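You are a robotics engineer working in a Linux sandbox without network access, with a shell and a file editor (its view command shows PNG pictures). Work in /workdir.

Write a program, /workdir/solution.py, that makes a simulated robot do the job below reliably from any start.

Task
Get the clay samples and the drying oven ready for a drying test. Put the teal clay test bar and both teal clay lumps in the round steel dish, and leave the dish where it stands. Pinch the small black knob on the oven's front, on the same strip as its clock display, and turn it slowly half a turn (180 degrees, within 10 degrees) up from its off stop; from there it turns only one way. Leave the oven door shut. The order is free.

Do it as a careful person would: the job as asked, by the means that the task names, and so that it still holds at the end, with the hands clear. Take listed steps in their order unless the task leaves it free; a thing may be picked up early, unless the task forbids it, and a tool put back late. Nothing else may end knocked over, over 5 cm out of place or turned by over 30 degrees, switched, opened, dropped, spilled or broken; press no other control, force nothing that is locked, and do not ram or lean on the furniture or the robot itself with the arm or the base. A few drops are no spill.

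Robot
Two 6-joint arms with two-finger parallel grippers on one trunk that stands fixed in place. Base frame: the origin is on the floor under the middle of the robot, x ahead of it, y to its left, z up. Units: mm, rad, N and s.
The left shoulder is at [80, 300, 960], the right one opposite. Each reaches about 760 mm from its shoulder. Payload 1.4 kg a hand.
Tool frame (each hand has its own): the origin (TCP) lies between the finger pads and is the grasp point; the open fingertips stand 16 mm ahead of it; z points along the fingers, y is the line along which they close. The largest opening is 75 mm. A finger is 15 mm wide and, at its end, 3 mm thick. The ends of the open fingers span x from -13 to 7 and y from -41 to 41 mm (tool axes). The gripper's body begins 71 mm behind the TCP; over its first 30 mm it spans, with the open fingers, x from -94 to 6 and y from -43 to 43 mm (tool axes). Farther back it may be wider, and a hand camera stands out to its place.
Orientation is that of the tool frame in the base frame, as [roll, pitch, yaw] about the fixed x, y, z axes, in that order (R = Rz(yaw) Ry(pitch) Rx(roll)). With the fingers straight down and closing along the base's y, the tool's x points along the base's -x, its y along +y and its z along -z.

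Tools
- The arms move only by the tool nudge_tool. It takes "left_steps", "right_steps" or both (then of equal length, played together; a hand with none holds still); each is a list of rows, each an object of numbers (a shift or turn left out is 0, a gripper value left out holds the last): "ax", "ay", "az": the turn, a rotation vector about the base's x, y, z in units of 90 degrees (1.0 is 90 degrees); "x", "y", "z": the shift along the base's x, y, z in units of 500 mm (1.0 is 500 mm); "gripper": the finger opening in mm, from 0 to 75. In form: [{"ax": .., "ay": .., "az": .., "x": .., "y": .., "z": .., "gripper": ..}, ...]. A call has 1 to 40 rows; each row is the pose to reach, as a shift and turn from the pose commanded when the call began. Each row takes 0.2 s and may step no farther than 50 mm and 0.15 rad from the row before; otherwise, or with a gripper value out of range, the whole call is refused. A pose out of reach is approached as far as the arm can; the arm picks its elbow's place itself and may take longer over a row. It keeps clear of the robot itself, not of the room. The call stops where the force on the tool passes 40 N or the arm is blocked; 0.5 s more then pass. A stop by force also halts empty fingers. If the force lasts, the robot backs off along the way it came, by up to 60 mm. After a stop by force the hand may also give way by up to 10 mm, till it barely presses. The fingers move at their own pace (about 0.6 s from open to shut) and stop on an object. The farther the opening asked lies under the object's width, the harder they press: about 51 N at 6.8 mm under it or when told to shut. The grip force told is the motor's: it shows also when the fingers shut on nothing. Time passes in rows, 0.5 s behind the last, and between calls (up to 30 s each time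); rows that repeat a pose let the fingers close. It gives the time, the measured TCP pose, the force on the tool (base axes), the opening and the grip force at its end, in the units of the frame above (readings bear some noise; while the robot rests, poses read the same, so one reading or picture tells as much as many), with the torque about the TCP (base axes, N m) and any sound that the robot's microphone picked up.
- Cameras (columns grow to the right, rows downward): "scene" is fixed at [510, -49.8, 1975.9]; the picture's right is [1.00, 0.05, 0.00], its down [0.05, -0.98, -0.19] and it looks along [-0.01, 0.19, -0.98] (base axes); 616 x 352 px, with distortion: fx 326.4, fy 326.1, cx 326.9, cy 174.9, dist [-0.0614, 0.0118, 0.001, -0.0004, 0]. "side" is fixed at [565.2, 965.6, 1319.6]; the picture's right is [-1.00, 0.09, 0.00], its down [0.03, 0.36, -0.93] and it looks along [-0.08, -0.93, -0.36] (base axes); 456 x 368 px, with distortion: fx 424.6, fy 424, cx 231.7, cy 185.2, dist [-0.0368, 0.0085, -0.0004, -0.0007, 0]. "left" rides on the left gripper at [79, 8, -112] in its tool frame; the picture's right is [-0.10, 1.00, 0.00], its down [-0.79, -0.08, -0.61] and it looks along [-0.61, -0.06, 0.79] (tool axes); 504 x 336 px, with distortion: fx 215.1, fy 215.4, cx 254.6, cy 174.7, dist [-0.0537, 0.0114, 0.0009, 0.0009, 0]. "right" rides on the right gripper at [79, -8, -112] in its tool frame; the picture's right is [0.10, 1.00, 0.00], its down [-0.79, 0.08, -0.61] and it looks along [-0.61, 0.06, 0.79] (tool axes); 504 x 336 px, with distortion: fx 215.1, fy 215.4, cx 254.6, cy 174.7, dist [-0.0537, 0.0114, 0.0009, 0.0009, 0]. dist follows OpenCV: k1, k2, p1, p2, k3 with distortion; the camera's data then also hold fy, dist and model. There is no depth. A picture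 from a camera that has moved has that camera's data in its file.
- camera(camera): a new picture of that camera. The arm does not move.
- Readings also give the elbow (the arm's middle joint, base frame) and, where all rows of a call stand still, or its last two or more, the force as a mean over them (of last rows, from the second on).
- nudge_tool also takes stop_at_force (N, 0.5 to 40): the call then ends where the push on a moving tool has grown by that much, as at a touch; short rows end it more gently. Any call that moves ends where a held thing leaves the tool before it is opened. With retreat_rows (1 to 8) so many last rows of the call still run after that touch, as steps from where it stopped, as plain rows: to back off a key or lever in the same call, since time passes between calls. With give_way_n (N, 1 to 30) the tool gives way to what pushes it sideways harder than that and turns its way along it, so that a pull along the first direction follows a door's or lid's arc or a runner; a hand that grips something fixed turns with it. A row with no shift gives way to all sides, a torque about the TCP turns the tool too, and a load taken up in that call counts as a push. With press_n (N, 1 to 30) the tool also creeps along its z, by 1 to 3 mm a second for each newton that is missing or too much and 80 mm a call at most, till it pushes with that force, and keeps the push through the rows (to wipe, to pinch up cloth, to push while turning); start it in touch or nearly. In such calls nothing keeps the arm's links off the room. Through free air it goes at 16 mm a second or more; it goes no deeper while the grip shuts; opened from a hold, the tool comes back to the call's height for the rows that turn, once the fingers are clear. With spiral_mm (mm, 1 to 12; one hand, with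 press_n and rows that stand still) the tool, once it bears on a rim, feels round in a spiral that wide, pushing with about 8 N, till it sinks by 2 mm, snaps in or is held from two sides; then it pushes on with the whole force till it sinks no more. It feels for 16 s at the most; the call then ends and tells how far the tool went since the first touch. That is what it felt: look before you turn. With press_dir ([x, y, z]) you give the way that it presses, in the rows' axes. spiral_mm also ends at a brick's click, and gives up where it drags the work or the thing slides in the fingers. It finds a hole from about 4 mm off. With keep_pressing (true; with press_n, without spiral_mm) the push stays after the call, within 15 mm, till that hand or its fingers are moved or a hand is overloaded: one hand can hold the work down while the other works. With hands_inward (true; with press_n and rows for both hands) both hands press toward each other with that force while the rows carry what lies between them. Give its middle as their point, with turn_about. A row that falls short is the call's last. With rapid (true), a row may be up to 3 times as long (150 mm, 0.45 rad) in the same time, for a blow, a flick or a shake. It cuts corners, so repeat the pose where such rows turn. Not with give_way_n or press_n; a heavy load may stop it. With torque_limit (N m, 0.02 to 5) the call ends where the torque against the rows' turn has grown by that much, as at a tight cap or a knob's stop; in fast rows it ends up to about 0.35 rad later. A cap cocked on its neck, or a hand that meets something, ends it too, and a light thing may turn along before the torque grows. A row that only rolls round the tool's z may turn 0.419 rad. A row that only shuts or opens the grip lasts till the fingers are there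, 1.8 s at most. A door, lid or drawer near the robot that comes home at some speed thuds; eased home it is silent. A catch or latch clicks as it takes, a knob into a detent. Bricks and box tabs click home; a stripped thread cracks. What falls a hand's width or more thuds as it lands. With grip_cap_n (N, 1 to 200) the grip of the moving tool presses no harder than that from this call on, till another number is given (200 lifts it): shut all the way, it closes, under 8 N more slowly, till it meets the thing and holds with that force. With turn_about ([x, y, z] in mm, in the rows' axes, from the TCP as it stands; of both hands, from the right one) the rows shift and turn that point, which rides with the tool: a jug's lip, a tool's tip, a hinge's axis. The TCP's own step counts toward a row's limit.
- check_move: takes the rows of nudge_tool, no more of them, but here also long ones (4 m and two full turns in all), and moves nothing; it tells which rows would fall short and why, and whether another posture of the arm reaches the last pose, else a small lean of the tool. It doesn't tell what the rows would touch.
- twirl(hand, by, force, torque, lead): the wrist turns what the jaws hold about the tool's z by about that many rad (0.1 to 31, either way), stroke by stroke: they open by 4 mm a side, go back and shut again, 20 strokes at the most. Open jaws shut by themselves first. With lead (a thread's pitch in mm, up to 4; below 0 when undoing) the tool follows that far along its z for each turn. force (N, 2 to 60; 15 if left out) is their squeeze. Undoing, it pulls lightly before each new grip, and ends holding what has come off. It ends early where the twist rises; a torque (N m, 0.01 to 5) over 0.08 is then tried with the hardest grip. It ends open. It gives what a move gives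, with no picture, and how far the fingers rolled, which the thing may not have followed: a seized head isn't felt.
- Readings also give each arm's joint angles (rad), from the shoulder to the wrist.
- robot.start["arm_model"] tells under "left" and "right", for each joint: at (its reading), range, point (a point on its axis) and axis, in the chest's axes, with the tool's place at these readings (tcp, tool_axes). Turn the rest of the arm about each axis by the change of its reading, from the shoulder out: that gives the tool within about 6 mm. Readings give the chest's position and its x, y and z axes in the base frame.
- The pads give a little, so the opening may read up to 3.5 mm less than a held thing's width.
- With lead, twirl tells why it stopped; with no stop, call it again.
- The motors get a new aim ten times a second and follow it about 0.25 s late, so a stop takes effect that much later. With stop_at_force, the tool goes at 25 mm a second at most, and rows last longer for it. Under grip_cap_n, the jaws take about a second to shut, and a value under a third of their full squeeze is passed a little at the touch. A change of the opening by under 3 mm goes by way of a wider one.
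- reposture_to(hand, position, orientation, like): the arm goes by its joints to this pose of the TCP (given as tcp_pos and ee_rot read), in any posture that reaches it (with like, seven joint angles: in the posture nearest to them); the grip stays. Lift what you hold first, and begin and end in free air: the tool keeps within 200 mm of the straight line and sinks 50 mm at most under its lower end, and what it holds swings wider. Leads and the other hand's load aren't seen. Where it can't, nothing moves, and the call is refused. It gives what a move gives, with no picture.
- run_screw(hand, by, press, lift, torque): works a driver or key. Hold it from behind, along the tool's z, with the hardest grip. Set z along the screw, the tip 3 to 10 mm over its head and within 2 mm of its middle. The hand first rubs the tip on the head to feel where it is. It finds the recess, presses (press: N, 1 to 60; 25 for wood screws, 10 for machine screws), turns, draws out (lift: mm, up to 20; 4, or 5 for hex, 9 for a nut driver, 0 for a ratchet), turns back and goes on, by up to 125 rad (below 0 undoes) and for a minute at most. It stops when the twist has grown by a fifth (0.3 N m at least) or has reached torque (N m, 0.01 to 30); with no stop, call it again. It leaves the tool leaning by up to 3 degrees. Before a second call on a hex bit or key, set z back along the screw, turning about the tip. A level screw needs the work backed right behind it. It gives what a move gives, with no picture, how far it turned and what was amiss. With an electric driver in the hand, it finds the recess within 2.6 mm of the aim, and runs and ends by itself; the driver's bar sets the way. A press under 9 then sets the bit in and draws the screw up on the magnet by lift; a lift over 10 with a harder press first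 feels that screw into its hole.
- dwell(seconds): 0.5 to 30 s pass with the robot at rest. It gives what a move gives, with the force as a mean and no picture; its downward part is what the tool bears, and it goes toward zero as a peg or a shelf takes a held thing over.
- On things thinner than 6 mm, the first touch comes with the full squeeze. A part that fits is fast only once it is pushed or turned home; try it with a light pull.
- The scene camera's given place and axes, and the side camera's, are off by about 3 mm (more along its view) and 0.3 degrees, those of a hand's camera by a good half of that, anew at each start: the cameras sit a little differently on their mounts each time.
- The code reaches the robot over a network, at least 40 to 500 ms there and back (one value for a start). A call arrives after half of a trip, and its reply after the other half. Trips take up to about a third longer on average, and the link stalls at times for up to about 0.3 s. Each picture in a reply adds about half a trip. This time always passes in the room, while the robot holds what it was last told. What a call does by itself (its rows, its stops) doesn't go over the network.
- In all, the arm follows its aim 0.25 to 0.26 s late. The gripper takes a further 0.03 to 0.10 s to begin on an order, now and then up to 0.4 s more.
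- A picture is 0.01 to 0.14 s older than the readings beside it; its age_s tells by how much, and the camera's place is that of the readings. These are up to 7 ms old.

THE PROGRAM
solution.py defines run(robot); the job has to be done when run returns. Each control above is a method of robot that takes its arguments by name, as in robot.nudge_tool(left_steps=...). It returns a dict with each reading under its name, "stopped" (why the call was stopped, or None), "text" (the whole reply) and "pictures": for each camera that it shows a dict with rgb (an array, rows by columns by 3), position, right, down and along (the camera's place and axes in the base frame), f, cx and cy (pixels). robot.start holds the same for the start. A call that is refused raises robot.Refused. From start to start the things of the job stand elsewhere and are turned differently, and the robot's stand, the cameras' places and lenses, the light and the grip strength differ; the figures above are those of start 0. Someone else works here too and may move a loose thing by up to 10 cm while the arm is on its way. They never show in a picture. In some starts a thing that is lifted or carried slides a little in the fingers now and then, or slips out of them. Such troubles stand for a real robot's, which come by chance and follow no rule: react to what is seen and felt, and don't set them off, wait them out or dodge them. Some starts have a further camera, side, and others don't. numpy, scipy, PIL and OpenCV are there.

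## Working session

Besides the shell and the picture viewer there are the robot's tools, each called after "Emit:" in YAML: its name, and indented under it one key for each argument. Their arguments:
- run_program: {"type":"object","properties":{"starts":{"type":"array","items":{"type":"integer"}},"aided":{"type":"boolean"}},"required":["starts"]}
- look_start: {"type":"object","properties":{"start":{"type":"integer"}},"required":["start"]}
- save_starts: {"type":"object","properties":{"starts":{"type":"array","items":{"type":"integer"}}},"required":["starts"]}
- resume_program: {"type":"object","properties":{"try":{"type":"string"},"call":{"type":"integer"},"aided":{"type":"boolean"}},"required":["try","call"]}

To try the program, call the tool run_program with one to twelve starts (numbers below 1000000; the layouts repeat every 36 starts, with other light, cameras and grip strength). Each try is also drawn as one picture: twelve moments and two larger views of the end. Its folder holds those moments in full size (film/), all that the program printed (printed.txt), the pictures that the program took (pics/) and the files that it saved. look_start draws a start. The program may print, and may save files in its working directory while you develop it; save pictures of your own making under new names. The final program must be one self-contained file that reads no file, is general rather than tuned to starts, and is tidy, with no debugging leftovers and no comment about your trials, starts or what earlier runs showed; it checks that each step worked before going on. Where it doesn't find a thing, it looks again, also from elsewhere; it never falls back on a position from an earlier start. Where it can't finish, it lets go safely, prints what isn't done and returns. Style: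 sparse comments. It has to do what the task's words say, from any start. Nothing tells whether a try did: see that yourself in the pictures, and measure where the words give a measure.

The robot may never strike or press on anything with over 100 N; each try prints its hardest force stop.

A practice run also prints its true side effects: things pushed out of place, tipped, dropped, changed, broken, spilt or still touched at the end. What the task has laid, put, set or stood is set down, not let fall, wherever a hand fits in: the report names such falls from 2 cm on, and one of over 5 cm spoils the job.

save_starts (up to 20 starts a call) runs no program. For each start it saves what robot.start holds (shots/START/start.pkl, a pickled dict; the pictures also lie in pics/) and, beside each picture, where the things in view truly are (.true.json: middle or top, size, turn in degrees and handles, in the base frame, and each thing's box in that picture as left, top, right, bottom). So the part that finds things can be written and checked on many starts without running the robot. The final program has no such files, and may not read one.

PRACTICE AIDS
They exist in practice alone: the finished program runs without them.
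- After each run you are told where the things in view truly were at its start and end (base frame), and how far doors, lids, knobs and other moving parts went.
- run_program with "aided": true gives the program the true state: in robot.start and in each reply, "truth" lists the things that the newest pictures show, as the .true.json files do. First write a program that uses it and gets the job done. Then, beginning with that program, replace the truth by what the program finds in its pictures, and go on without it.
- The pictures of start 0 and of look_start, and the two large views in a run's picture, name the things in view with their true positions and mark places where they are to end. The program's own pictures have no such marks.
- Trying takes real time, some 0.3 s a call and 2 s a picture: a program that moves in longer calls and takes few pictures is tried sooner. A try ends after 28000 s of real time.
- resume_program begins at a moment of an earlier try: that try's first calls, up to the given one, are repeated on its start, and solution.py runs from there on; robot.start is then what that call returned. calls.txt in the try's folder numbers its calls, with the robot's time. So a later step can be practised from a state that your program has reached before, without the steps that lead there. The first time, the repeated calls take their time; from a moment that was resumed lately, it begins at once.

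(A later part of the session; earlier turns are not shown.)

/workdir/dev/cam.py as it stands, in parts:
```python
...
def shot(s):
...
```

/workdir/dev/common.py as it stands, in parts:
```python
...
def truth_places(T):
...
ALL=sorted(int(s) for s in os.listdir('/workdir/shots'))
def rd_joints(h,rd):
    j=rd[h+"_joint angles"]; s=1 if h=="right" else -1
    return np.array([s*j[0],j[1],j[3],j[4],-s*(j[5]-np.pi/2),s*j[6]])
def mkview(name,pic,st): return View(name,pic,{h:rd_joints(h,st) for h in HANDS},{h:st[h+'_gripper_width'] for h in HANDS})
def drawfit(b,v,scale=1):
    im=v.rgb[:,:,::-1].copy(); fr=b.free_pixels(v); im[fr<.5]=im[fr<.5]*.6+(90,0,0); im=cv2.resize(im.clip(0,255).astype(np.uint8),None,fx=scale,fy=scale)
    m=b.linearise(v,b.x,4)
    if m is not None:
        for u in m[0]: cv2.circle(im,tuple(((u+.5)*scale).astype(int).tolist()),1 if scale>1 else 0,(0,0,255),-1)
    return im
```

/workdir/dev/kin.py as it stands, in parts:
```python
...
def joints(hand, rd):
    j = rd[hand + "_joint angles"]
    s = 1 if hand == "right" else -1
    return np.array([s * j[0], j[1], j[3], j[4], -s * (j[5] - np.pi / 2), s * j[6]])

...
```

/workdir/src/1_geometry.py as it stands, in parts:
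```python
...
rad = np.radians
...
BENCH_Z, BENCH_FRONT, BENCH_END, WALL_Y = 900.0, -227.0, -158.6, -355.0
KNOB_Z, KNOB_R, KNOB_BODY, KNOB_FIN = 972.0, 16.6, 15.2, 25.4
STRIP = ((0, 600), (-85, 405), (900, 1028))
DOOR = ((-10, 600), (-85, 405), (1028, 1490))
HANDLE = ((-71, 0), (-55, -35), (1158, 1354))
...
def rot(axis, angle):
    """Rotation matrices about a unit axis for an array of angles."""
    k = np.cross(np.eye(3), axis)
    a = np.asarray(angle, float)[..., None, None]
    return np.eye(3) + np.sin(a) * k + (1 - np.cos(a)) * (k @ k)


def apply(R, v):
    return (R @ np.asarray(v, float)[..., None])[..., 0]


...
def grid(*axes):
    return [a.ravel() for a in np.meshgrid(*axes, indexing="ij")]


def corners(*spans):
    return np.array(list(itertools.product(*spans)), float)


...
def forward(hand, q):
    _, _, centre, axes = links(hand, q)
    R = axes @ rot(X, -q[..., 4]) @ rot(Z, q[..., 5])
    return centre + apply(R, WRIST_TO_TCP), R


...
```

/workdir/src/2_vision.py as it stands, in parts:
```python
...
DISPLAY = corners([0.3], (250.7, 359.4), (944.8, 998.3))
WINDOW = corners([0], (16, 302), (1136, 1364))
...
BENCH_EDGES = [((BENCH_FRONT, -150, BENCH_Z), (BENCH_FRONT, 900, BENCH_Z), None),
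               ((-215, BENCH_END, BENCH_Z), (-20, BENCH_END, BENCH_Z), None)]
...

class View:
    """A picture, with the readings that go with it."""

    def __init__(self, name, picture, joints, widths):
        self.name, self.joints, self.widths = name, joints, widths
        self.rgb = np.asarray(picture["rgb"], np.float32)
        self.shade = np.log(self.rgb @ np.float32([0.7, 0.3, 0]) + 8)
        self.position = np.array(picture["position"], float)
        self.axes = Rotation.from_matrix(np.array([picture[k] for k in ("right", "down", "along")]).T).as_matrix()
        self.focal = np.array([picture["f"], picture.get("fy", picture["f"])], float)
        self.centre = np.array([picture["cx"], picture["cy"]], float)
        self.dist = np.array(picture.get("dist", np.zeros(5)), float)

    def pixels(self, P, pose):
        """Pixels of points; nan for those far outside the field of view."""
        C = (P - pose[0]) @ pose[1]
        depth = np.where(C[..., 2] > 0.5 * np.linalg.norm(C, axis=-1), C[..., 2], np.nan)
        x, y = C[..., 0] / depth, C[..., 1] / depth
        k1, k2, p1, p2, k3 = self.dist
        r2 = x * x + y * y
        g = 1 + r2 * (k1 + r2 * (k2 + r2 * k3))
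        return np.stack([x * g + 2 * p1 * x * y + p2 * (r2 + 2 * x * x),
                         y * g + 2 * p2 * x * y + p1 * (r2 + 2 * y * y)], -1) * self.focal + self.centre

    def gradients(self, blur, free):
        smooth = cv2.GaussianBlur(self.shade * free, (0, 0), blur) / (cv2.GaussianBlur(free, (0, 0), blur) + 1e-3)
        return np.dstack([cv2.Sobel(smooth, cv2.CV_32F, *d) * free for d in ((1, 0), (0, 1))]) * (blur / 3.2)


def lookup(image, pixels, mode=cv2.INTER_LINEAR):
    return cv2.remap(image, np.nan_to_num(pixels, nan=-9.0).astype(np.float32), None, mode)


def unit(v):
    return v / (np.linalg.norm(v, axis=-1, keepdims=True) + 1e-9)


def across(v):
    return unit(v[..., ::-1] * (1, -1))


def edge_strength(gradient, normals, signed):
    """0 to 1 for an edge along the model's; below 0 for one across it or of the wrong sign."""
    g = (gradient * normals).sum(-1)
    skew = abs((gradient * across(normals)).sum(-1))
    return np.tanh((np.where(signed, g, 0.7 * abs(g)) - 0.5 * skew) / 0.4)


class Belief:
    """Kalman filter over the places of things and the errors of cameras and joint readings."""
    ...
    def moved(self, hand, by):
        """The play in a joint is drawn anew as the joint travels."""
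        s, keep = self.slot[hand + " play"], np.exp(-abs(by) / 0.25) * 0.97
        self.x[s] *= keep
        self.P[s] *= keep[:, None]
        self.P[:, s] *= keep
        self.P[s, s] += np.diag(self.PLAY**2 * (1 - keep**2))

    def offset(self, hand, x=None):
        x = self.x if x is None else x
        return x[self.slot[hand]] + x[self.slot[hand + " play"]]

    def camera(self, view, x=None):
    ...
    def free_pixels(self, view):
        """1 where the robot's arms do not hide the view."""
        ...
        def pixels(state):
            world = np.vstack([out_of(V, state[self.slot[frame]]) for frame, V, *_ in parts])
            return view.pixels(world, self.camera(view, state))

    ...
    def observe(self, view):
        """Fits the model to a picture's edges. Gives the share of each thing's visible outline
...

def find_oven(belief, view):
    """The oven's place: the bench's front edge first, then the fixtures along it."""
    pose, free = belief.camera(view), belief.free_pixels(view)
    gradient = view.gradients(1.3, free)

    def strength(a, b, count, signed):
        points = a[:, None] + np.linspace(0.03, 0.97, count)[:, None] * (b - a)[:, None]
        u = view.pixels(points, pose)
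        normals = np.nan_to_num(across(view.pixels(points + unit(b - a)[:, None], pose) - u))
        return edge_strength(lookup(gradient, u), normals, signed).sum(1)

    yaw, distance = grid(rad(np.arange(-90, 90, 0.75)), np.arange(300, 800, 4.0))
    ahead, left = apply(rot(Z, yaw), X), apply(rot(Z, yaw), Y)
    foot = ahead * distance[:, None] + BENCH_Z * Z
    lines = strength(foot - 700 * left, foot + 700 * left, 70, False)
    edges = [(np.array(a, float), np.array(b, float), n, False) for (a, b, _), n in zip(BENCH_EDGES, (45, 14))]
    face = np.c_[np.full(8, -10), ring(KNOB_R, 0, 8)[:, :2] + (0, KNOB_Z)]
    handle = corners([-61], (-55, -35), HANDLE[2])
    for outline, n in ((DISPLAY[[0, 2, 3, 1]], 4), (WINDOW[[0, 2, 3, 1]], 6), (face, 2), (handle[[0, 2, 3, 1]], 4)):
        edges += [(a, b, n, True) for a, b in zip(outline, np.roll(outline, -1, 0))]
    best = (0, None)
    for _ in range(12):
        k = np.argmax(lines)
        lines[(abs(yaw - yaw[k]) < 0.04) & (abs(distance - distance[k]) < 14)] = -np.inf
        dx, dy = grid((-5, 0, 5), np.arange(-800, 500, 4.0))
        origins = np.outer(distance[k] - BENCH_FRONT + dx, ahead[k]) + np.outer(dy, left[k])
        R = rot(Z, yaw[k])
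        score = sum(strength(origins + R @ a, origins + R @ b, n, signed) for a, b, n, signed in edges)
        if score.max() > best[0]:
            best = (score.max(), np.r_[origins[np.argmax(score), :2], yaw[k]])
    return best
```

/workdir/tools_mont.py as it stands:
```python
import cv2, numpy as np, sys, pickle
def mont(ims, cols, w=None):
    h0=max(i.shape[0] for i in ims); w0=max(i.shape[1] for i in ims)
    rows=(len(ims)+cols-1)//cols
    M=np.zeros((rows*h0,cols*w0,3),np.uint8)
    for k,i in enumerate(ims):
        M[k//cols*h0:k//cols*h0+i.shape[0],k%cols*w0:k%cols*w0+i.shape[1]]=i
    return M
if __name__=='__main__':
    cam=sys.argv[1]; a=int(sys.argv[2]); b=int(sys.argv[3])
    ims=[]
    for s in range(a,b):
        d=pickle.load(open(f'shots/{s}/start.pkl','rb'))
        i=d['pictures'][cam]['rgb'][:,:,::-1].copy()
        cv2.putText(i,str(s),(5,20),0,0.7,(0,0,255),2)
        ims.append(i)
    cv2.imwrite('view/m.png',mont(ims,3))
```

View /workdir/view/a.png

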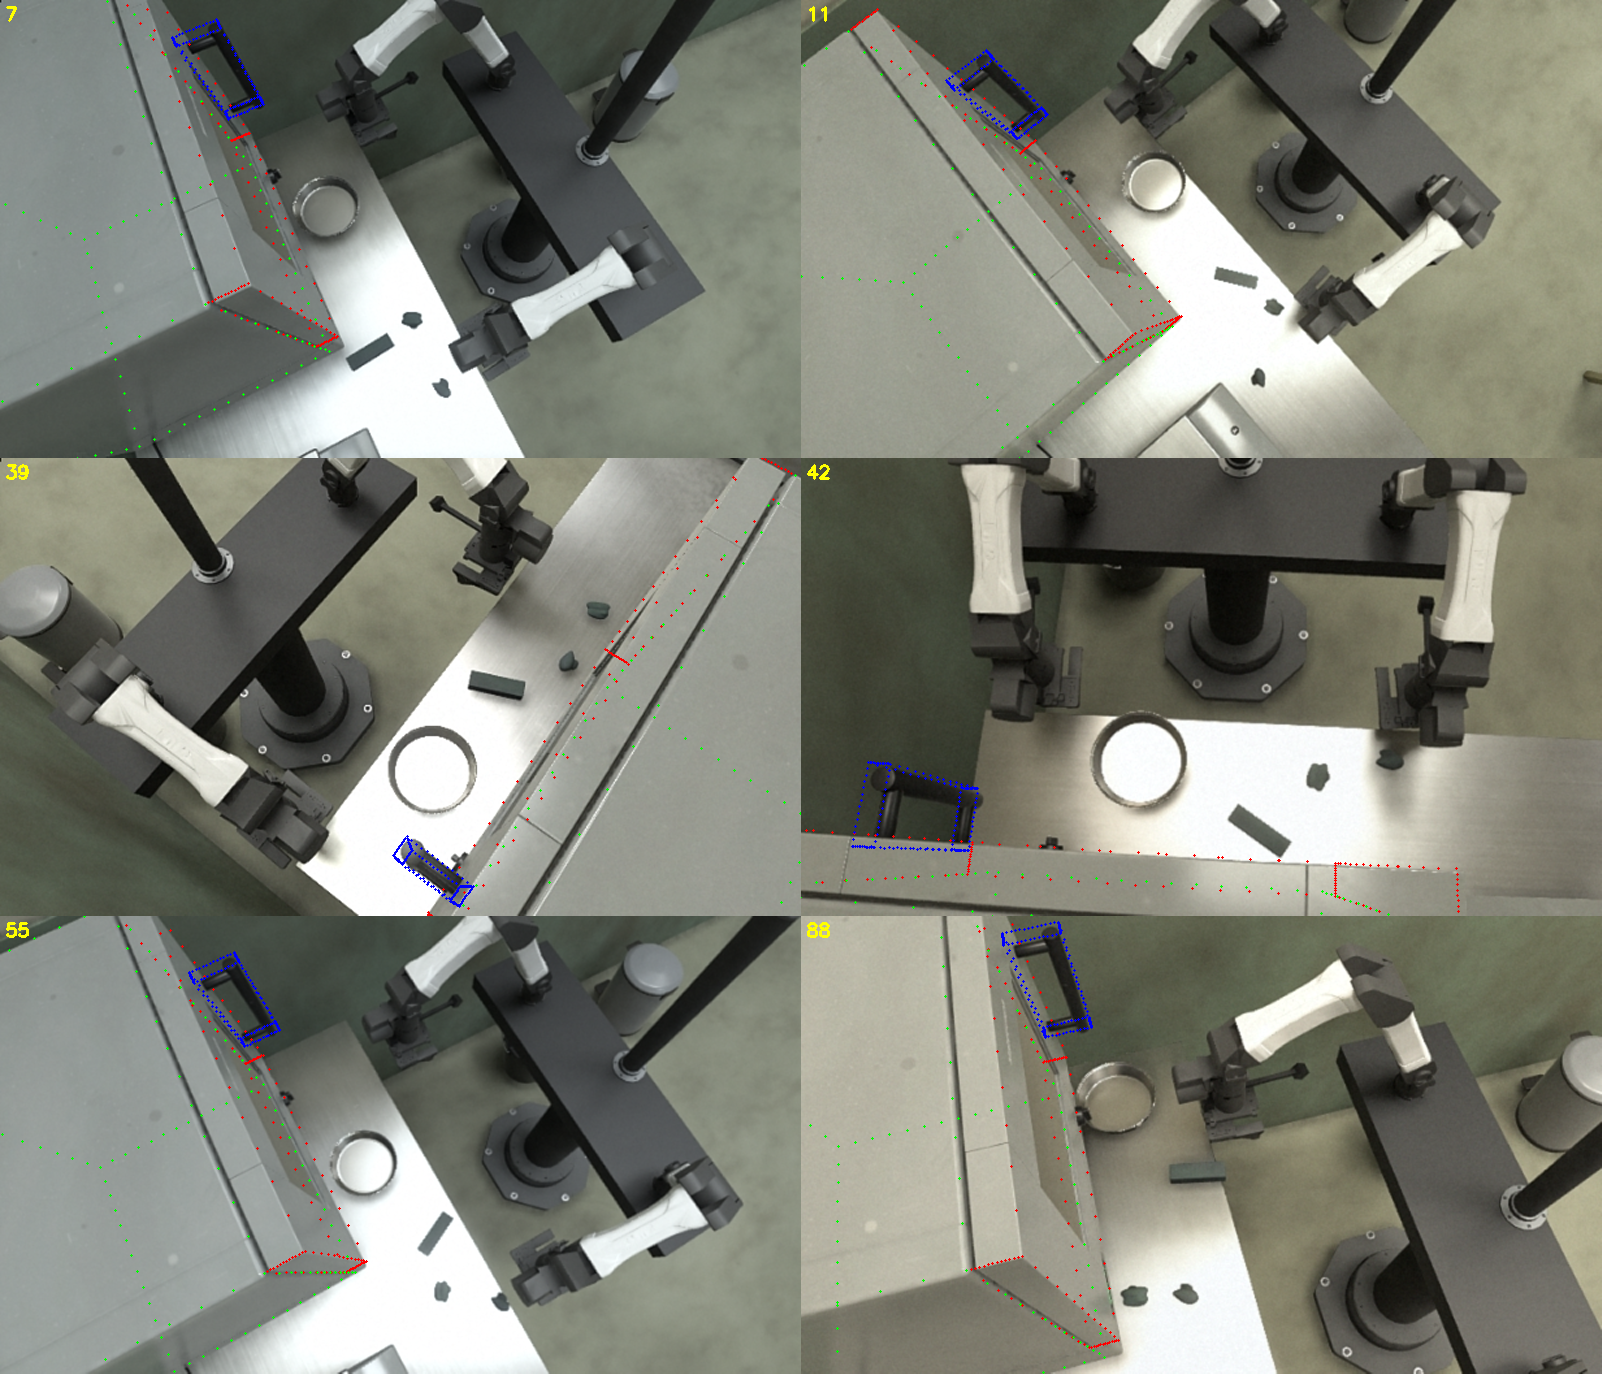

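```bash
cd /workdir && python3 - <<'E'
import re
p='src/2_vision.py'; s=open(p).read()
i=s.index('def find_oven')
s=s[:i]+'''def find_oven(belief, view):
    """Likely places of the oven, the best first: along straight lines that may be the bench's edge."""
    pose, free = belief.camera(view), belief.free_pixels(view)
    gradient = view.gradients(1.3, free)
    smooth = cv2.GaussianBlur(view.shade, (0, 0), 1.0)
    dark = (cv2.morphologyEx(smooth, cv2.MORPH_CLOSE, np.ones((17, 17), np.uint8)) - smooth) * free

    def strength(a, b, count, signed):
        points = a[:, None] + np.linspace(0.03, 0.97, count)[:, None] * (b - a)[:, None]
        u = view.pixels(points, pose)
        normals = np.nan_to_num(across(view.pixels(points + unit(b - a)[:, None], pose) - u))
        return edge_strength(lookup(gradient, u), normals, signed).sum(1)

    yaw, distance = grid(rad(np.arange(-90, 90, 0.75)), np.arange(300, 800, 4.0))
    ahead, left = apply(rot(Z, yaw), X), apply(rot(Z, yaw), Y)
    foot = ahead * distance[:, None] + BENCH_Z * Z
    lines = strength(foot - 700 * left, foot + 700 * left, 70, False)
    edges = [(a, b, n, False) for (a, b, _), n in zip(BENCH_EDGES, (45, 14))] + [(a, b, 12, False) for a, b in OVEN_EDGES]
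    for outline, n in ((DISPLAY[[0, 2, 3, 1]], 4), (WINDOW[[0, 2, 3, 1]], 6)):
        edges += [(a, b, n, True) for a, b in zip(outline, np.roll(outline, -1, 0))]
    found = []
    for _ in range(12):
        k = np.argmax(lines)
        lines[(abs(yaw - yaw[k]) < 0.04) & (abs(distance - distance[k]) < 14)] = -np.inf
        dx, dy = grid((-8, -4, 0, 4, 8), np.arange(-800, 500, 4.0))
        origins = np.outer(distance[k] - BENCH_FRONT + dx, ahead[k]) + np.outer(dy, left[k])
        R = rot(Z, yaw[k])
        score = sum(strength(origins + R @ a, origins + R @ b, n, signed) for a, b, n, signed in edges)
        score += np.tanh(lookup(dark, view.pixels(origins[:, None] + BLACK_PARTS @ R.T, pose)) / 0.5).sum(1)
        for _ in range(2):
            i = np.argmax(score)
            found.append((score[i], np.r_[origins[i, :2], yaw[k]]))
            score[abs(dy - dy[i]) < 30] = -np.inf
    return sorted(found, key=lambda f: -f[0])
'''
s=s.replace('''

class View:''','''
OVEN_EDGES = [((x, -80, z), (x, 400, z)) for x, z in ((-10, 1476), (32, 1476), (0, 914))]
OVEN_EDGES += [((0, y, z), (200, y, z)) for y, z in ((-85, 1476), (407, 1476), (407, 914))]
OVEN_EDGES += [((-9, y, 1030), (-9, y, 1470)) for y in (-86, 407)]
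BLACK_PARTS = np.r_[np.linspace((-61, -44, 1165), (-61, -44, 1348), 14), corners((-45, -32, -19), [-44], (1178, 1334)),
                    corners((-5, -10, -15), (-7, 0, 7), [KNOB_Z + 4])]


class View:''',1)
open(p,'w').write(s)
p='src/1_geometry.py'; s=open(p).read()
s=s.replace('(1028, 1490)','(1028, 1476)').replace('(-85, 405)','(-85, 407)')
open(p,'w').write(s)
E
cd dev; cat > t_oven.py <<'E'
from common import *
import time
for s in ALL:
    d,T=shot(s); W=truth_places(T); b=Belief(); v=mkview('scene',d['pictures']['scene'],d); t=time.time()
    F=find_oven(b,v); sc,o=F[0]; e=o-W['oven']
    oth=max(f[0] for f in F if np.abs((f[1]-o)*[1,1,300]).max()>30)
    print(s,round(sc,1),round(oth,1),e*[1,1,57],round(time.time()-t,1),'BAD' if np.abs(e*[1,1,500]).max()>18 else '')
E
time python3 t_oven.py > t_oven.txt; grep -c BAD t_oven.txt; awk '{print $2-$3, $0}' t_oven.txt | sort -n | head -14; grep BAD t_oven.txt
```

```text
0
4.9 10 42.6 37.7 [-4.  6.  0.] 1.8 
9.2 88 52.6 43.4 [0. 4. 0.] 1.6 
10.9 42 53.1 42.2 [ 0. 12.  0.] 1.5 
11.4 23 58.1 46.7 [4. 6. 0.] 1.5 
14.5 39 54.2 39.7 [0. 2. 0.] 1.6 
16.1 14 51.4 35.3 [0. 0. 0.] 1.6 
18 1 53.7 35.7 [0. 6. 0.] 1.7 
18.3 7 77.1 58.8 [-4.  8.  0.] 1.6 
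19.7 43 66.4 46.7 [-8.  0.  0.] 1.6 
20.5 20 61.8 41.3 [-4. -2.  0.] 1.6 
21 48 67.4 46.4 [0. 0. 0.] 1.5 
21.3 27 59.1 37.8 [-4.  4.  0.] 1.5 
21.9 59 74.1 52.2 [ 0. -2.  0.] 1.4 
24.2 63 64.5 40.3 [-4.  0.  0.] 1.5 
real	2m9.075s
user	1m51.210s
sys	0m16.844s
```

```bash
cd /workdir/dev && grep -n "def pics" -A14 pnp.py; cat exlib.py ex3.py; ls ../runs ../runs/005_start0
```

```text
112:def pics(run):
113-    log=pickle.load(open(f'/workdir/runs/{run}/log.pkl','rb'))
114-    for k,(tag,rd) in enumerate(log):
115-        if 'left_tcp_pos' in rd: st=rd
116-        for h in('left','right'):
117-            if tag.startswith('pic '+h): yield h,rd['pictures'][h],st
118-if __name__=='__main__':
119-    import os
120-    G=pickle.load(open('/workdir/dev/G.pkl','rb')) if os.path.exists('/workdir/dev/G.pkl') else G0
121-    res=[];ims=[]
122-    for s in (0,1,3,10):
123-        _,T=shot(s); S,Ls=shapes(T,G)
124-        for h,c,st in pics(f'005_start{s}'):
125-            p,R=pose(h,st); m=handmask(c,h,p,R,st[h+'_gripper_width'])
126-            d,Hh,M=fit(c,S,Ls,m,p,np.diag([7.]*3+[.045]*3)**2)
import pickle
np.set_printoptions(precision=3,suppress=True,linewidth=170)
class X:
    def __init__(s, robot):
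        s.r=robot; s.rd=robot.start; s.log=[('start',robot.start)]
        s.cmd={h:pose(h,s.rd) for h in BASE}
    def note(s,tag,rd):
        s.log.append((tag,rd))
        if 'left_tcp_pos' in rd: s.rd=rd
    def save(s): pickle.dump(s.log,open('log.pkl','wb'))
    def rows(s,h,poses,grip=None):
        p0,R0=s.cmd[h]; out=[]
        for p,R in poses:
            d=(p-p0)/500; a=Rot.from_matrix(R@R0.T).as_rotvec()/(np.pi/2)
            r=dict(x=d[0],y=d[1],z=d[2],ax=a[0],ay=a[1],az=a[2]); r={k:float(v) for k,v in r.items()}
            if grip is not None: r['gripper']=grip
            out.append(r)
        return out
    def line(s,h,p,R,step=35,astep=0.12):
        p0,R0=s.cmd[h]; p=np.array(p,float); v=Rot.from_matrix(R@R0.T).as_rotvec()
        n=int(max(1,np.ceil(np.linalg.norm(p-p0)/step),np.ceil(np.linalg.norm(v)/astep)))
        return [(p0+(p-p0)*k/n,Rot.from_rotvec(v*k/n).as_matrix()@R0) for k in range(1,n+1)]
    def play(s,h,poses,grip=None,tag='',**kw):
        for i in range(0,len(poses),40):
            ps=poses[i:i+40]
            rd=s.r.nudge_tool(**{h+'_steps':s.rows(h,ps,grip)},**kw); s.note('move '+tag,rd)
            s.cmd[h]=ps[-1]
            p,R=pose(h,rd)
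            print(tag,h,'t',rd['clock'],'p',p,'err',p-ps[-1][0],np.degrees(Rot.from_matrix(R@ps[-1][1].T).as_rotvec()),'F',rd[h+'_ft_force'],'M',rd[h+'_moment'],'w',rd[h+'_gripper_width'],rd[h+'_finger_force'],'stop',rd['stopped'],list(rd.get('pictures',{})))
            if rd['stopped']:
                s.cmd[h]=(p,R); break
        return rd
    def go(s,h,p,R,grip=None,tag='',step=35,astep=0.12,**kw):
        return s.play(h,s.line(h,p,R,step,astep),grip,tag,**kw)
    def pic(s,c,tag=''):
        rd=s.r.camera(camera=c); s.note('pic '+c+' '+tag,rd); return rd
D=np.radians
LO=np.array([-2.5,-1.53,0.3,-1.5,-1.5,-2.0]); HI=np.array([2.5,2.05,3.05,1.5,1.5,2.0])
def jmove(x,h,q1,grip=None,tag='',step=35,astep=0.12):
    q0=ik(h,*x.cmd[h]); n=1
    while True:
        ps=[fk(h,q0+(q1-q0)*k/n) for k in range(n+1)]
        if all(np.linalg.norm(a[0]-b[0])<step and Rot.from_matrix(a[1]@b[1].T).magnitude()<astep for a,b in zip(ps,ps[1:])): break
        n+=1
    return x.play(h,ps[1:],grip,tag)
import sys
def run(robot):
    sys.stdout=open('trace.txt','w')
    x=X(robot)
    try:
        x.go('right',[400,-300,1030],tool(0,D(15)),tag='up')
        x.go('left',[400,300,1030],tool(0,D(15)),tag='up')
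        for r in (0,45,90,-45,-90):
            jmove(x,'left',ik('left',np.array([560,420,1150.]),tool(D(14),D(90),D(r))),grip=75); x.pic('side'); x.pic('scene')
        for r in (-90,0,90):
            jmove(x,'left',ik('left',np.array([500,520,1060.]),tool(D(27),D(30),D(r))),grip=75); x.pic('side')
        jmove(x,'left',ik('left',np.array([470,140,1100.]),tool(D(-28),D(35),D(0))),grip=75)
        jmove(x,'right',ik('right',np.array([480,-70,1130.]),tool(D(75),D(45),D(0))),grip=0); x.pic('right')
        for r in (45,90,-45,-90):
            jmove(x,'left',ik('left',np.array([470,140,1100.]),tool(D(-28),D(35),D(r))),grip=75); x.pic('right')
    finally:
        x.save(); sys.stdout.flush()
../runs:
002_start1
004_start0
005_start0
005_start1
005_start10
005_start3
006_start8

../runs/005_start0:
calls.txt
film
film.png
log.pkl
pics
printed.txt
solution.py
```

```bash
cd /workdir/dev && cat >> common.py <<'E'
def pics(run):
    log=pickle.load(open(f'/workdir/runs/{run}/log.pkl','rb'))
    for k,(tag,rd) in enumerate(log):
        if 'left_tcp_pos' in rd: st=rd
        for h in('left','right'):
            if tag.startswith('pic '+h): yield h,rd['pictures'][h],st
E
cat > t_obs.py <<'E'
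from common import *
import time
rng=np.random.default_rng(1)
for s in map(int,sys.argv[1:]):
    d,T=shot(s); W=truth_places(T); b=Belief(); v=mkview('scene',d['pictures']['scene'],d)
    b.put('oven',find_oven(b,v)[0][1],8)
    for n in W:
        if n!='oven': b.put(n,W[n]+np.r_[rng.normal(0,4,2),0],8)
    print('scene',{str(k):round(float(x),2) for k,x in b.observe(v).items()})
    last={h:rd_joints(h,d) for h in HANDS}; ims=[]
    for h,c,st in pics(f'005_start{s}'):
        v=mkview(h,c,st); b.moved(h,v.joints[h]-last[h]); last[h]=v.joints[h]
        p0=forward(h,v.joints[h]+b.offset(h))[0]
        t=time.time(); sh=b.observe(v)
        p1=forward(h,v.joints[h]+b.offset(h))[0]
        print(h[0],'%.1fs'%(time.time()-t),'jump',(p1-p0).round(1),'off',np.degrees(b[h]).round(1),' '.join('%s:%.2f'%(k[:3],x) for k,x in sorted(sh.items())))
        ims.append(drawfit(b,v))
    print({n:((b[n]-W[n])*[1,1,57]).round(1).tolist() for n in W}, b['left mount'],b['right mount'])
    cv2.imwrite(f'../view/obs{s}.png',mont(ims[:6]+ims[-6:],3))
E
python3 t_obs.py 0 3
```

```text
scene {'second lump': 1.0, 'oven': 0.87, 'first lump': 1.0, 'bar': 1.0, 'dish': 1.0}
r 0.4s jump [ 5.8  0.5 -6.7] off [ 0.1  2.3 -2.2  2.  -0.1 -3.8] ove:0.85
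r 0.2s jump [0.5 0.5 0. ] off [ 0.5  2.2 -1.9  1.8 -1.  -3.9] fir:1.00 ove:0.99 sec:1.00
r 0.1s jump [-0.6 -3.2  1.6] off [ 0.4  2.3 -2.6  2.7 -1.3 -4.1] bar:0.58 ove:0.96
r 0.1s jump [-0.  -5.   1.4] off [ 0.2  1.9 -2.3  3.1 -1.1 -4.5] ove:0.93
r 0.1s jump [-2.4  0.8 -2. ] off [ 0.2  1.6 -1.8  2.8 -1.1 -4.5] ove:0.93
r 0.2s jump [ 1.1 -1.4  0.3] off [ 0.1  1.5 -1.7  2.8 -1.1 -4.6] ove:0.89
r 0.1s jump [-1.   2.9 -0.4] off [ 0.2  1.3 -1.3  2.7 -1.2 -4.5] ove:0.95
r 0.2s jump [0.7 0.4 0.9] off [ 0.2  1.8 -2.5  3.8 -1.2 -4.4] bar:0.56 fir:0.95 ove:0.95
r 0.1s jump [-0.3 -1.4  1.3] off [ 0.3  1.7 -2.5  3.9 -1.2 -4.4] bar:0.60 ove:0.98
r 0.2s jump [-0.8  1.4  0.3] off [ 0.3  1.7 -2.5  3.9 -1.2 -4.4] bar:0.65 fir:1.00 ove:1.00 sec:1.00
r 0.2s jump [0.4 1.7 0.4] off [ 0.3  1.4 -2.1  3.6 -1.2 -4.4] fir:1.00 ove:0.97 sec:1.00
r 0.2s jump [-1.1 -1.  -0.4] off [ 0.3  1.4 -2.   3.6 -1.2 -4.4] bar:0.59 fir:1.00 ove:0.95 sec:1.00
r 0.1s jump [-0.4  0.1 -0.6] off [ 0.3  1.3 -1.9  3.6 -1.2 -4.4] bar:0.54 ove:0.97
r 0.1s jump [-0.5  0.5 -0.1] off [ 0.3  1.3 -1.9  3.6 -1.2 -4.4] bar:0.21 ove:0.95
r 0.2s jump [ 0.1 -0.2  0.3] off [ 0.3  1.3 -1.9  3.6 -1.2 -4.4] bar:0.73 fir:1.00 ove:0.87 sec:0.93
r 0.1s jump [ 1.7 -1.6  0.1] off [ 0.2  1.5 -2.3  4.  -1.1 -4.5] bar:0.61 fir:0.95 ove:0.99 sec:0.93
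l 0.4s jump [-6.9  3.3  0.9] off [-0.5  0.4 -1.7  3.5  1.4  0.6] bar:0.76 fir:1.00 ove:0.94 sec:0.84
l 0.1s jump [-2.5  1.2 -1.9] off [-0.5 -0.3 -0.2  2.3  1.6  0.7] bar:0.64 ove:0.91
l 0.2s jump [-0.   2.4  0.3] off [-0.3 -0.  -0.7  2.6  1.4  0.7] bar:0.72 fir:0.65 ove:0.84 sec:0.92
l 0.1s jump [ 1.2  0.8 -0.4] off [-0.3 -0.1 -0.4  2.2  1.5  0.7] bar:0.66 fir:0.54 ove:0.84
l 0.1s jump [-0.3  0.3 -1.5] off [-0.3 -0.1 -0.4  2.2  1.5  0.6] bar:0.61 fir:0.52 ove:0.75
l 0.1s jump [ 0.4 -0.8  0.1] off [-0.3 -0.  -0.4  2.2  1.5  0.6] bar:0.92 fir:1.00 ove:0.79 sec:0.94
l 0.2s jump [0.2 0.3 0.6] off [-0.4 -0.1 -0.3  2.1  1.5  0.5] bar:0.64 fir:0.74 ove:0.76
l 0.1s jump [-0.7  0.6  0.2] off [-0.4 -0.1 -0.2  2.1  1.5  0.5] bar:0.76 fir:1.00 ove:0.76
l 0.1s jump [-1.  -0.2 -1.2] off [-0.4 -0.1 -0.2  2.1  1.5  0.5] bar:0.89 fir:1.00 ove:0.94 sec:0.50
l 0.1s jump [-0.2 -0.8 -0.4] off [-0.4 -0.1 -0.2  2.   1.5  0.5] bar:0.82 fir:1.00 ove:0.81 sec:0.94
l 0.1s jump [-0.2 -0.1 -1. ] off [-0.4 -0.  -0.2  2.   1.6  0.5] bar:0.50 ove:0.88
l 0.1s jump [ 0.  -1.2 -0.3] off [-0.5 -0.  -0.3  2.2  1.6  0.4] bar:0.71 fir:0.65 ove:0.95
l 0.1s jump [-0.6 -1.1 -1.5] off [-0.5 -0.  -0.2  2.1  1.6  0.4] bar:0.75 fir:0.97 ove:1.00 sec:0.96
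l 0.1s jump [-0.   0.1  1.1] off [-0.5 -0.  -0.2  2.1  1.6  0.4] bar:0.67 fir:0.67 ove:1.00
l 0.1s jump [-1.5 -0.3  0.1] off [-0.5 -0.  -0.3  2.2  1.6  0.4] bar:0.86 fir:1.00 ove:0.89 sec:0.90
l 0.1s jump [-0.2  1.2  0.4] off [-0.5 -0.  -0.3  2.2  1.6  0.4] bar:0.71 fir:1.00 ove:0.93
{'bar': [-6.2, -2.1, 0.0], 'dish': [-6.2, -1.2, -0.0], 'first lump': [-8.4, -2.0, -0.0], 'second lump': [-8.7, -0.3, 0.0], 'oven': [-8.0, -2.7, -0.0]} [-0.69 -1.76 -3.89 -0.    0.    0.  ] [-1.35  0.12  1.51  0.   -0.   -0.  ]
scene {'second lump': 1.0, 'oven': 0.94, 'first lump': 1.0, 'bar': 1.0, 'dish': 0.8}
r 0.2s jump [5.8 2.4 6.2] off [ 0.3  0.5 -1.3  0.1 -0.8  2.3] ove:0.89
r 0.2s jump [-2.4  2.7 -0.6] off [ 0.5  0.7 -1.7  0.6 -1.   2.4] bar:0.67 ove:0.97 sec:0.59
r 0.1s jump [ 1.  -1.3  0.9] off [ 0.4  0.8 -1.8  0.5 -0.8  2.3] bar:0.62 fir:0.94 ove:0.97 sec:0.72
r 0.2s jump [-0.   0.3  1.1] off [ 0.2  0.8 -1.7  0.4 -0.4  2.1] bar:0.20 fir:0.93 ove:0.83 sec:0.60
r 0.2s jump [-0.1 -2.   3.5] off [ 0.2  0.9 -2.2  0.8 -0.4  2.2] ove:0.52
r 0.2s jump [ 0.9  1.3 -0.9] off [ 0.2  0.8 -1.8  0.5 -0.5  2.2] bar:0.53 fir:1.00 ove:0.87 sec:0.77
r 0.1s jump [-0.2 -1.1 -1.4] off [ 0.2  0.6 -1.5  0.3 -0.4  2.2] bar:0.87 fir:1.00 ove:0.75 sec:0.93
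r 0.2s jump [-0.4  0.2  0.4] off [ 0.2  0.7 -1.7  0.5 -0.3  2.1] bar:0.42 fir:0.93 ove:0.94 sec:0.55
r 0.2s jump [ 0.1 -1.4  0.6] off [ 0.2  0.6 -1.7  0.5 -0.4  2.2] bar:0.44 fir:0.71 ove:0.74 sec:0.62
r 0.2s jump [ 1.1  0.3 -0.8] off [ 0.1  0.7 -1.6  0.4 -0.3  2.1] bar:0.80 ove:0.93
r 0.2s jump [-0.  -0.4 -0. ] off [ 0.1  0.6 -1.5  0.3 -0.3  2.1] bar:0.68 ove:0.91 sec:0.50
r 0.2s jump [-0.2 -0.6  0.1] off [ 0.1  0.5 -1.4  0.3 -0.3  2.1] bar:0.84 fir:0.88 ove:0.82
r 0.1s jump [-1.3  1.9 -1.1] off [ 0.1  0.5 -1.5  0.4 -0.3  2. ] ove:0.95
r 0.2s jump [1.3 0.7 0.3] off [ 0.2  0.5 -1.5  0.2 -0.3  2. ] bar:0.88 fir:0.86 ove:0.74 sec:0.71
r 0.2s jump [-0.7 -0.4 -0.2] off [ 0.1  0.6 -1.4  0.1 -0.1  1.9] bar:0.34 fir:0.79 ove:0.93 sec:0.56
r 0.2s jump [ 0.7 -0.2 -0.7] off [ 0.   0.7 -1.5  0.1 -0.1  1.9] bar:0.79 ove:0.81
l 0.4s jump [-1.1  2.8  8.8] off [ 0.3  0.2 -2.2  1.7  0.1 -1.6] fir:0.96 ove:0.99 sec:0.62
l 0.2s jump [ 1.3  3.8 -3.7] off [ 0.7  0.  -1.   0.5 -0.4 -1.3] bar:0.55 fir:0.73 ove:0.94 sec:0.86
l 0.2s jump [-0.3 -1.6 -0.7] off [ 0.5 -0.4 -0.2 -0.2 -0.3 -1.5] bar:0.59 fir:0.65 ove:0.66 sec:0.74
l 0.2s jump [-0.4  0.7  0.9] off [ 0.5 -0.6 -0.  -0.3 -0.2 -1.5] bar:0.53 fir:0.12 ove:0.91 sec:1.00
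l 0.2s jump [-0.8  0.8 -0.3] off [ 0.6 -0.8  0.3 -0.4 -0.3 -1.6] bar:0.59 fir:0.64 ove:0.65 sec:0.78
l 0.1s jump [ 0.4 -1.7 -1. ] off [ 0.5 -0.5 -0.  -0.3 -0.1 -1.6] bar:0.98 fir:1.00 ove:0.94 sec:0.71
l 0.2s jump [-0.2 -0.8  0.1] off [ 0.4 -0.5 -0.  -0.3 -0.1 -1.7] fir:0.65 ove:0.96 sec:0.83
l 0.2s jump [ 0.8 -0.2 -0.2] off [ 0.4 -0.6  0.2 -0.5 -0.  -1.7] bar:0.56 fir:0.70 ove:0.65
l 0.2s jump [-0.3 -0.2 -0.3] off [ 0.4 -0.6  0.2 -0.5  0.  -1.7] bar:0.91 fir:0.95 ove:0.89 sec:1.00
l 0.1s jump [-0.5 -1.6 -0.9] off [ 0.4 -0.5  0.1 -0.5  0.  -1.7] bar:0.95 fir:0.93 ove:0.94 sec:0.75
l 0.2s jump [ 0.1 -2.1 -1. ] off [ 0.3 -0.3  0.  -0.5 -0.  -1.7] bar:0.99 ove:0.82 sec:1.00
l 0.2s jump [ 1.   1.2 -1.4] off [ 0.4 -0.4  0.2 -0.6 -0.  -1.7] bar:0.92 ove:0.93 sec:0.82
l 0.1s jump [-0.3 -0.6 -1.1] off [ 0.4 -0.3  0.1 -0.6 -0.  -1.7] ove:0.97 sec:0.70
l 0.2s jump [1.  0.4 0.7] off [ 0.4 -0.3  0.1 -0.6 -0.  -1.7] bar:0.50 fir:0.73 ove:0.86 sec:1.00
l 0.2s jump [-0.   1.2  0. ] off [ 0.4 -0.3  0.2 -0.7 -0.  -1.6] bar:0.55 fir:0.77 ove:0.95 sec:0.88
l 0.1s jump [ 0.3 -0.2 -0.6] off [ 0.4 -0.3  0.1 -0.7 -0.  -1.7] bar:0.88 ove:1.00 sec:1.00
{'bar': [3.0, 2.3, 1.0], 'dish': [3.1, 2.4, -0.0], 'first lump': [1.6, 1.1, 0.0], 'second lump': [1.2, 0.7, 0.0], 'oven': [3.6, 2.0, 0.1]} [ 0.03  1.45 -2.09  0.   -0.   -0.  ] [ 0.81  3.52 -0.93  0.   -0.   -0.  ]
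```

View /workdir/view/obs3.png

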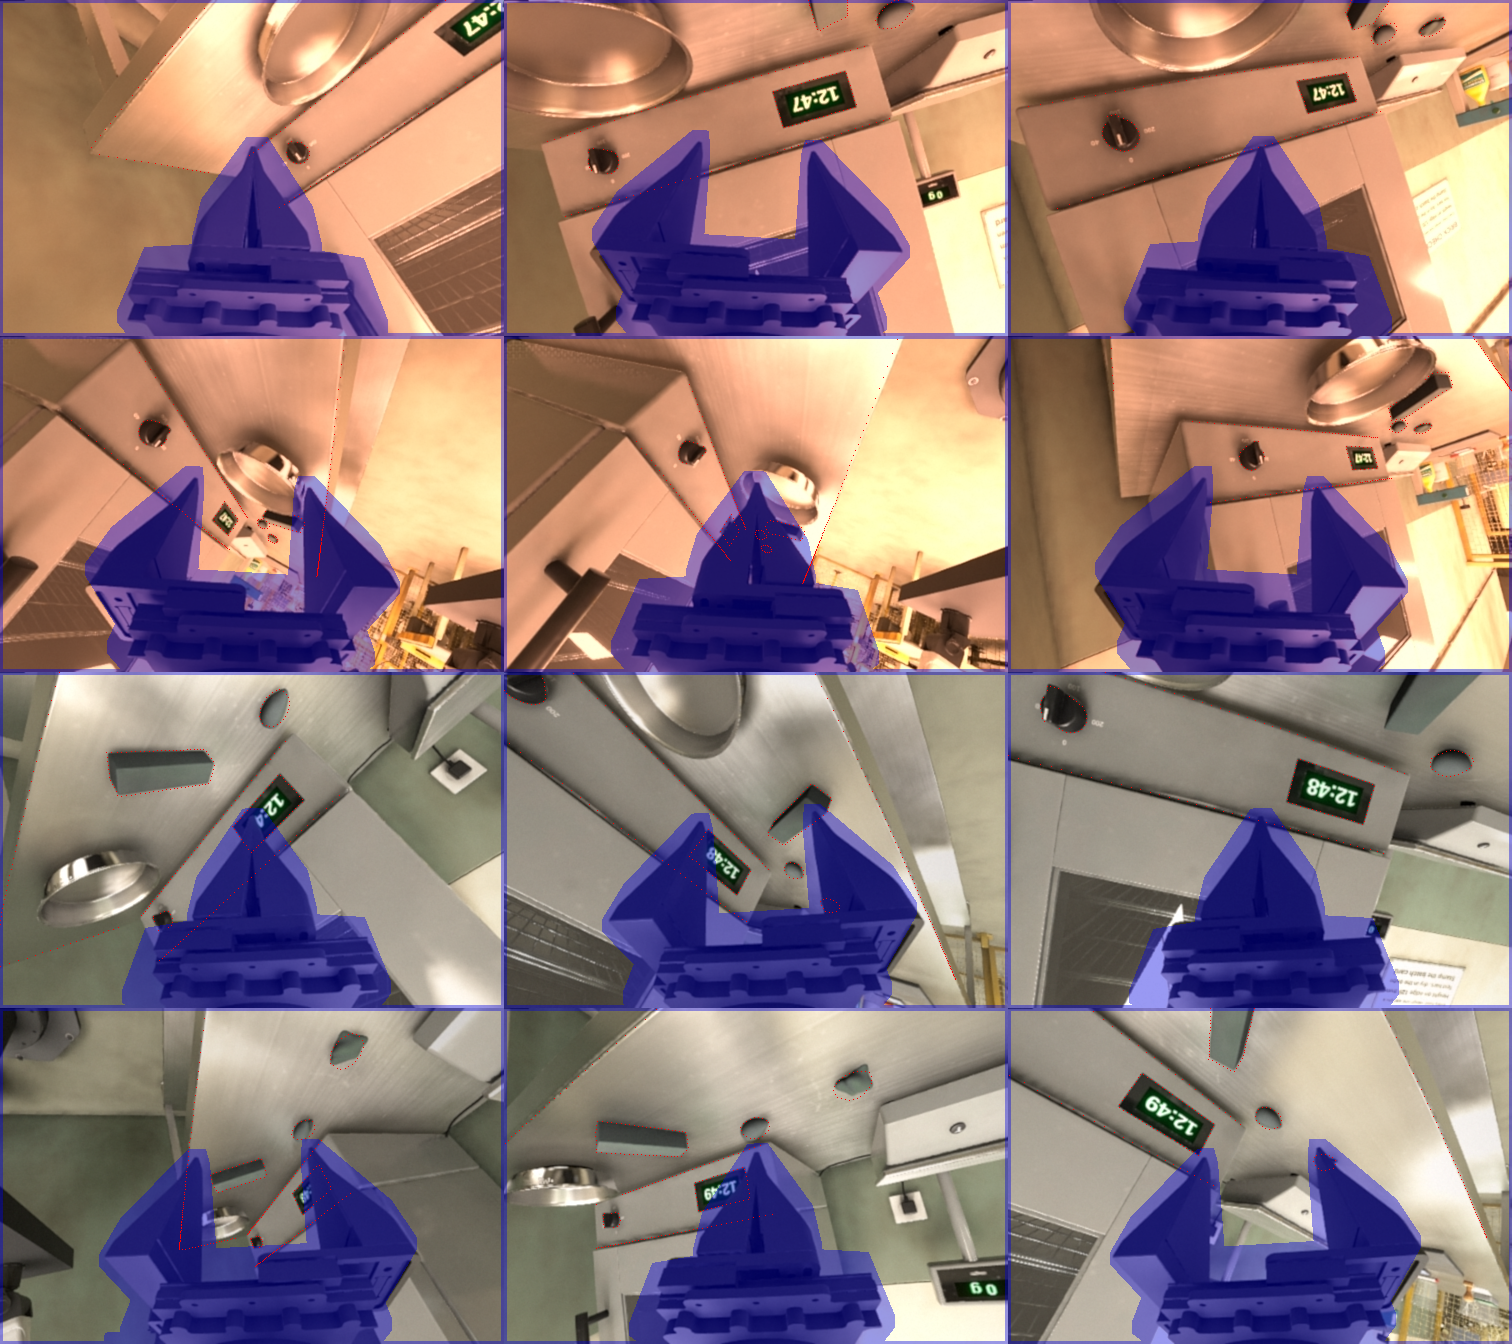

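```bash
cd /workdir/dev && cat > t_chroma.py <<'E'
from common import *
ims=[]
for s,ks in ((3,(1,27)),(0,(9,22)),(1,(20,)),(10,(24,))):
    P=list(pics(f'005_start{s}'))
    for k in ks:
        h,c,st=P[k]; rgb=cv2.GaussianBlur(c['rgb'].astype(np.float32),(0,0),1.2)+4
        L=np.log(rgb); t=(L[...,1]+L[...,2])/2-L[...,0]; t-=np.median(t[:200])
        g=L[...,1]-L[...,0]; g-=np.median(g[:200])
        f=lambda a:cv2.cvtColor((128-a*700).clip(0,255).astype(np.uint8),cv2.COLOR_GRAY2BGR)
        ims+= [c['rgb'][:240,:,::-1],f(t)[:240],f(g)[:240]]
cv2.imwrite('../view/a.png',mont(ims,3))
E
python3 t_chroma.py
```

```text
(no output)
```

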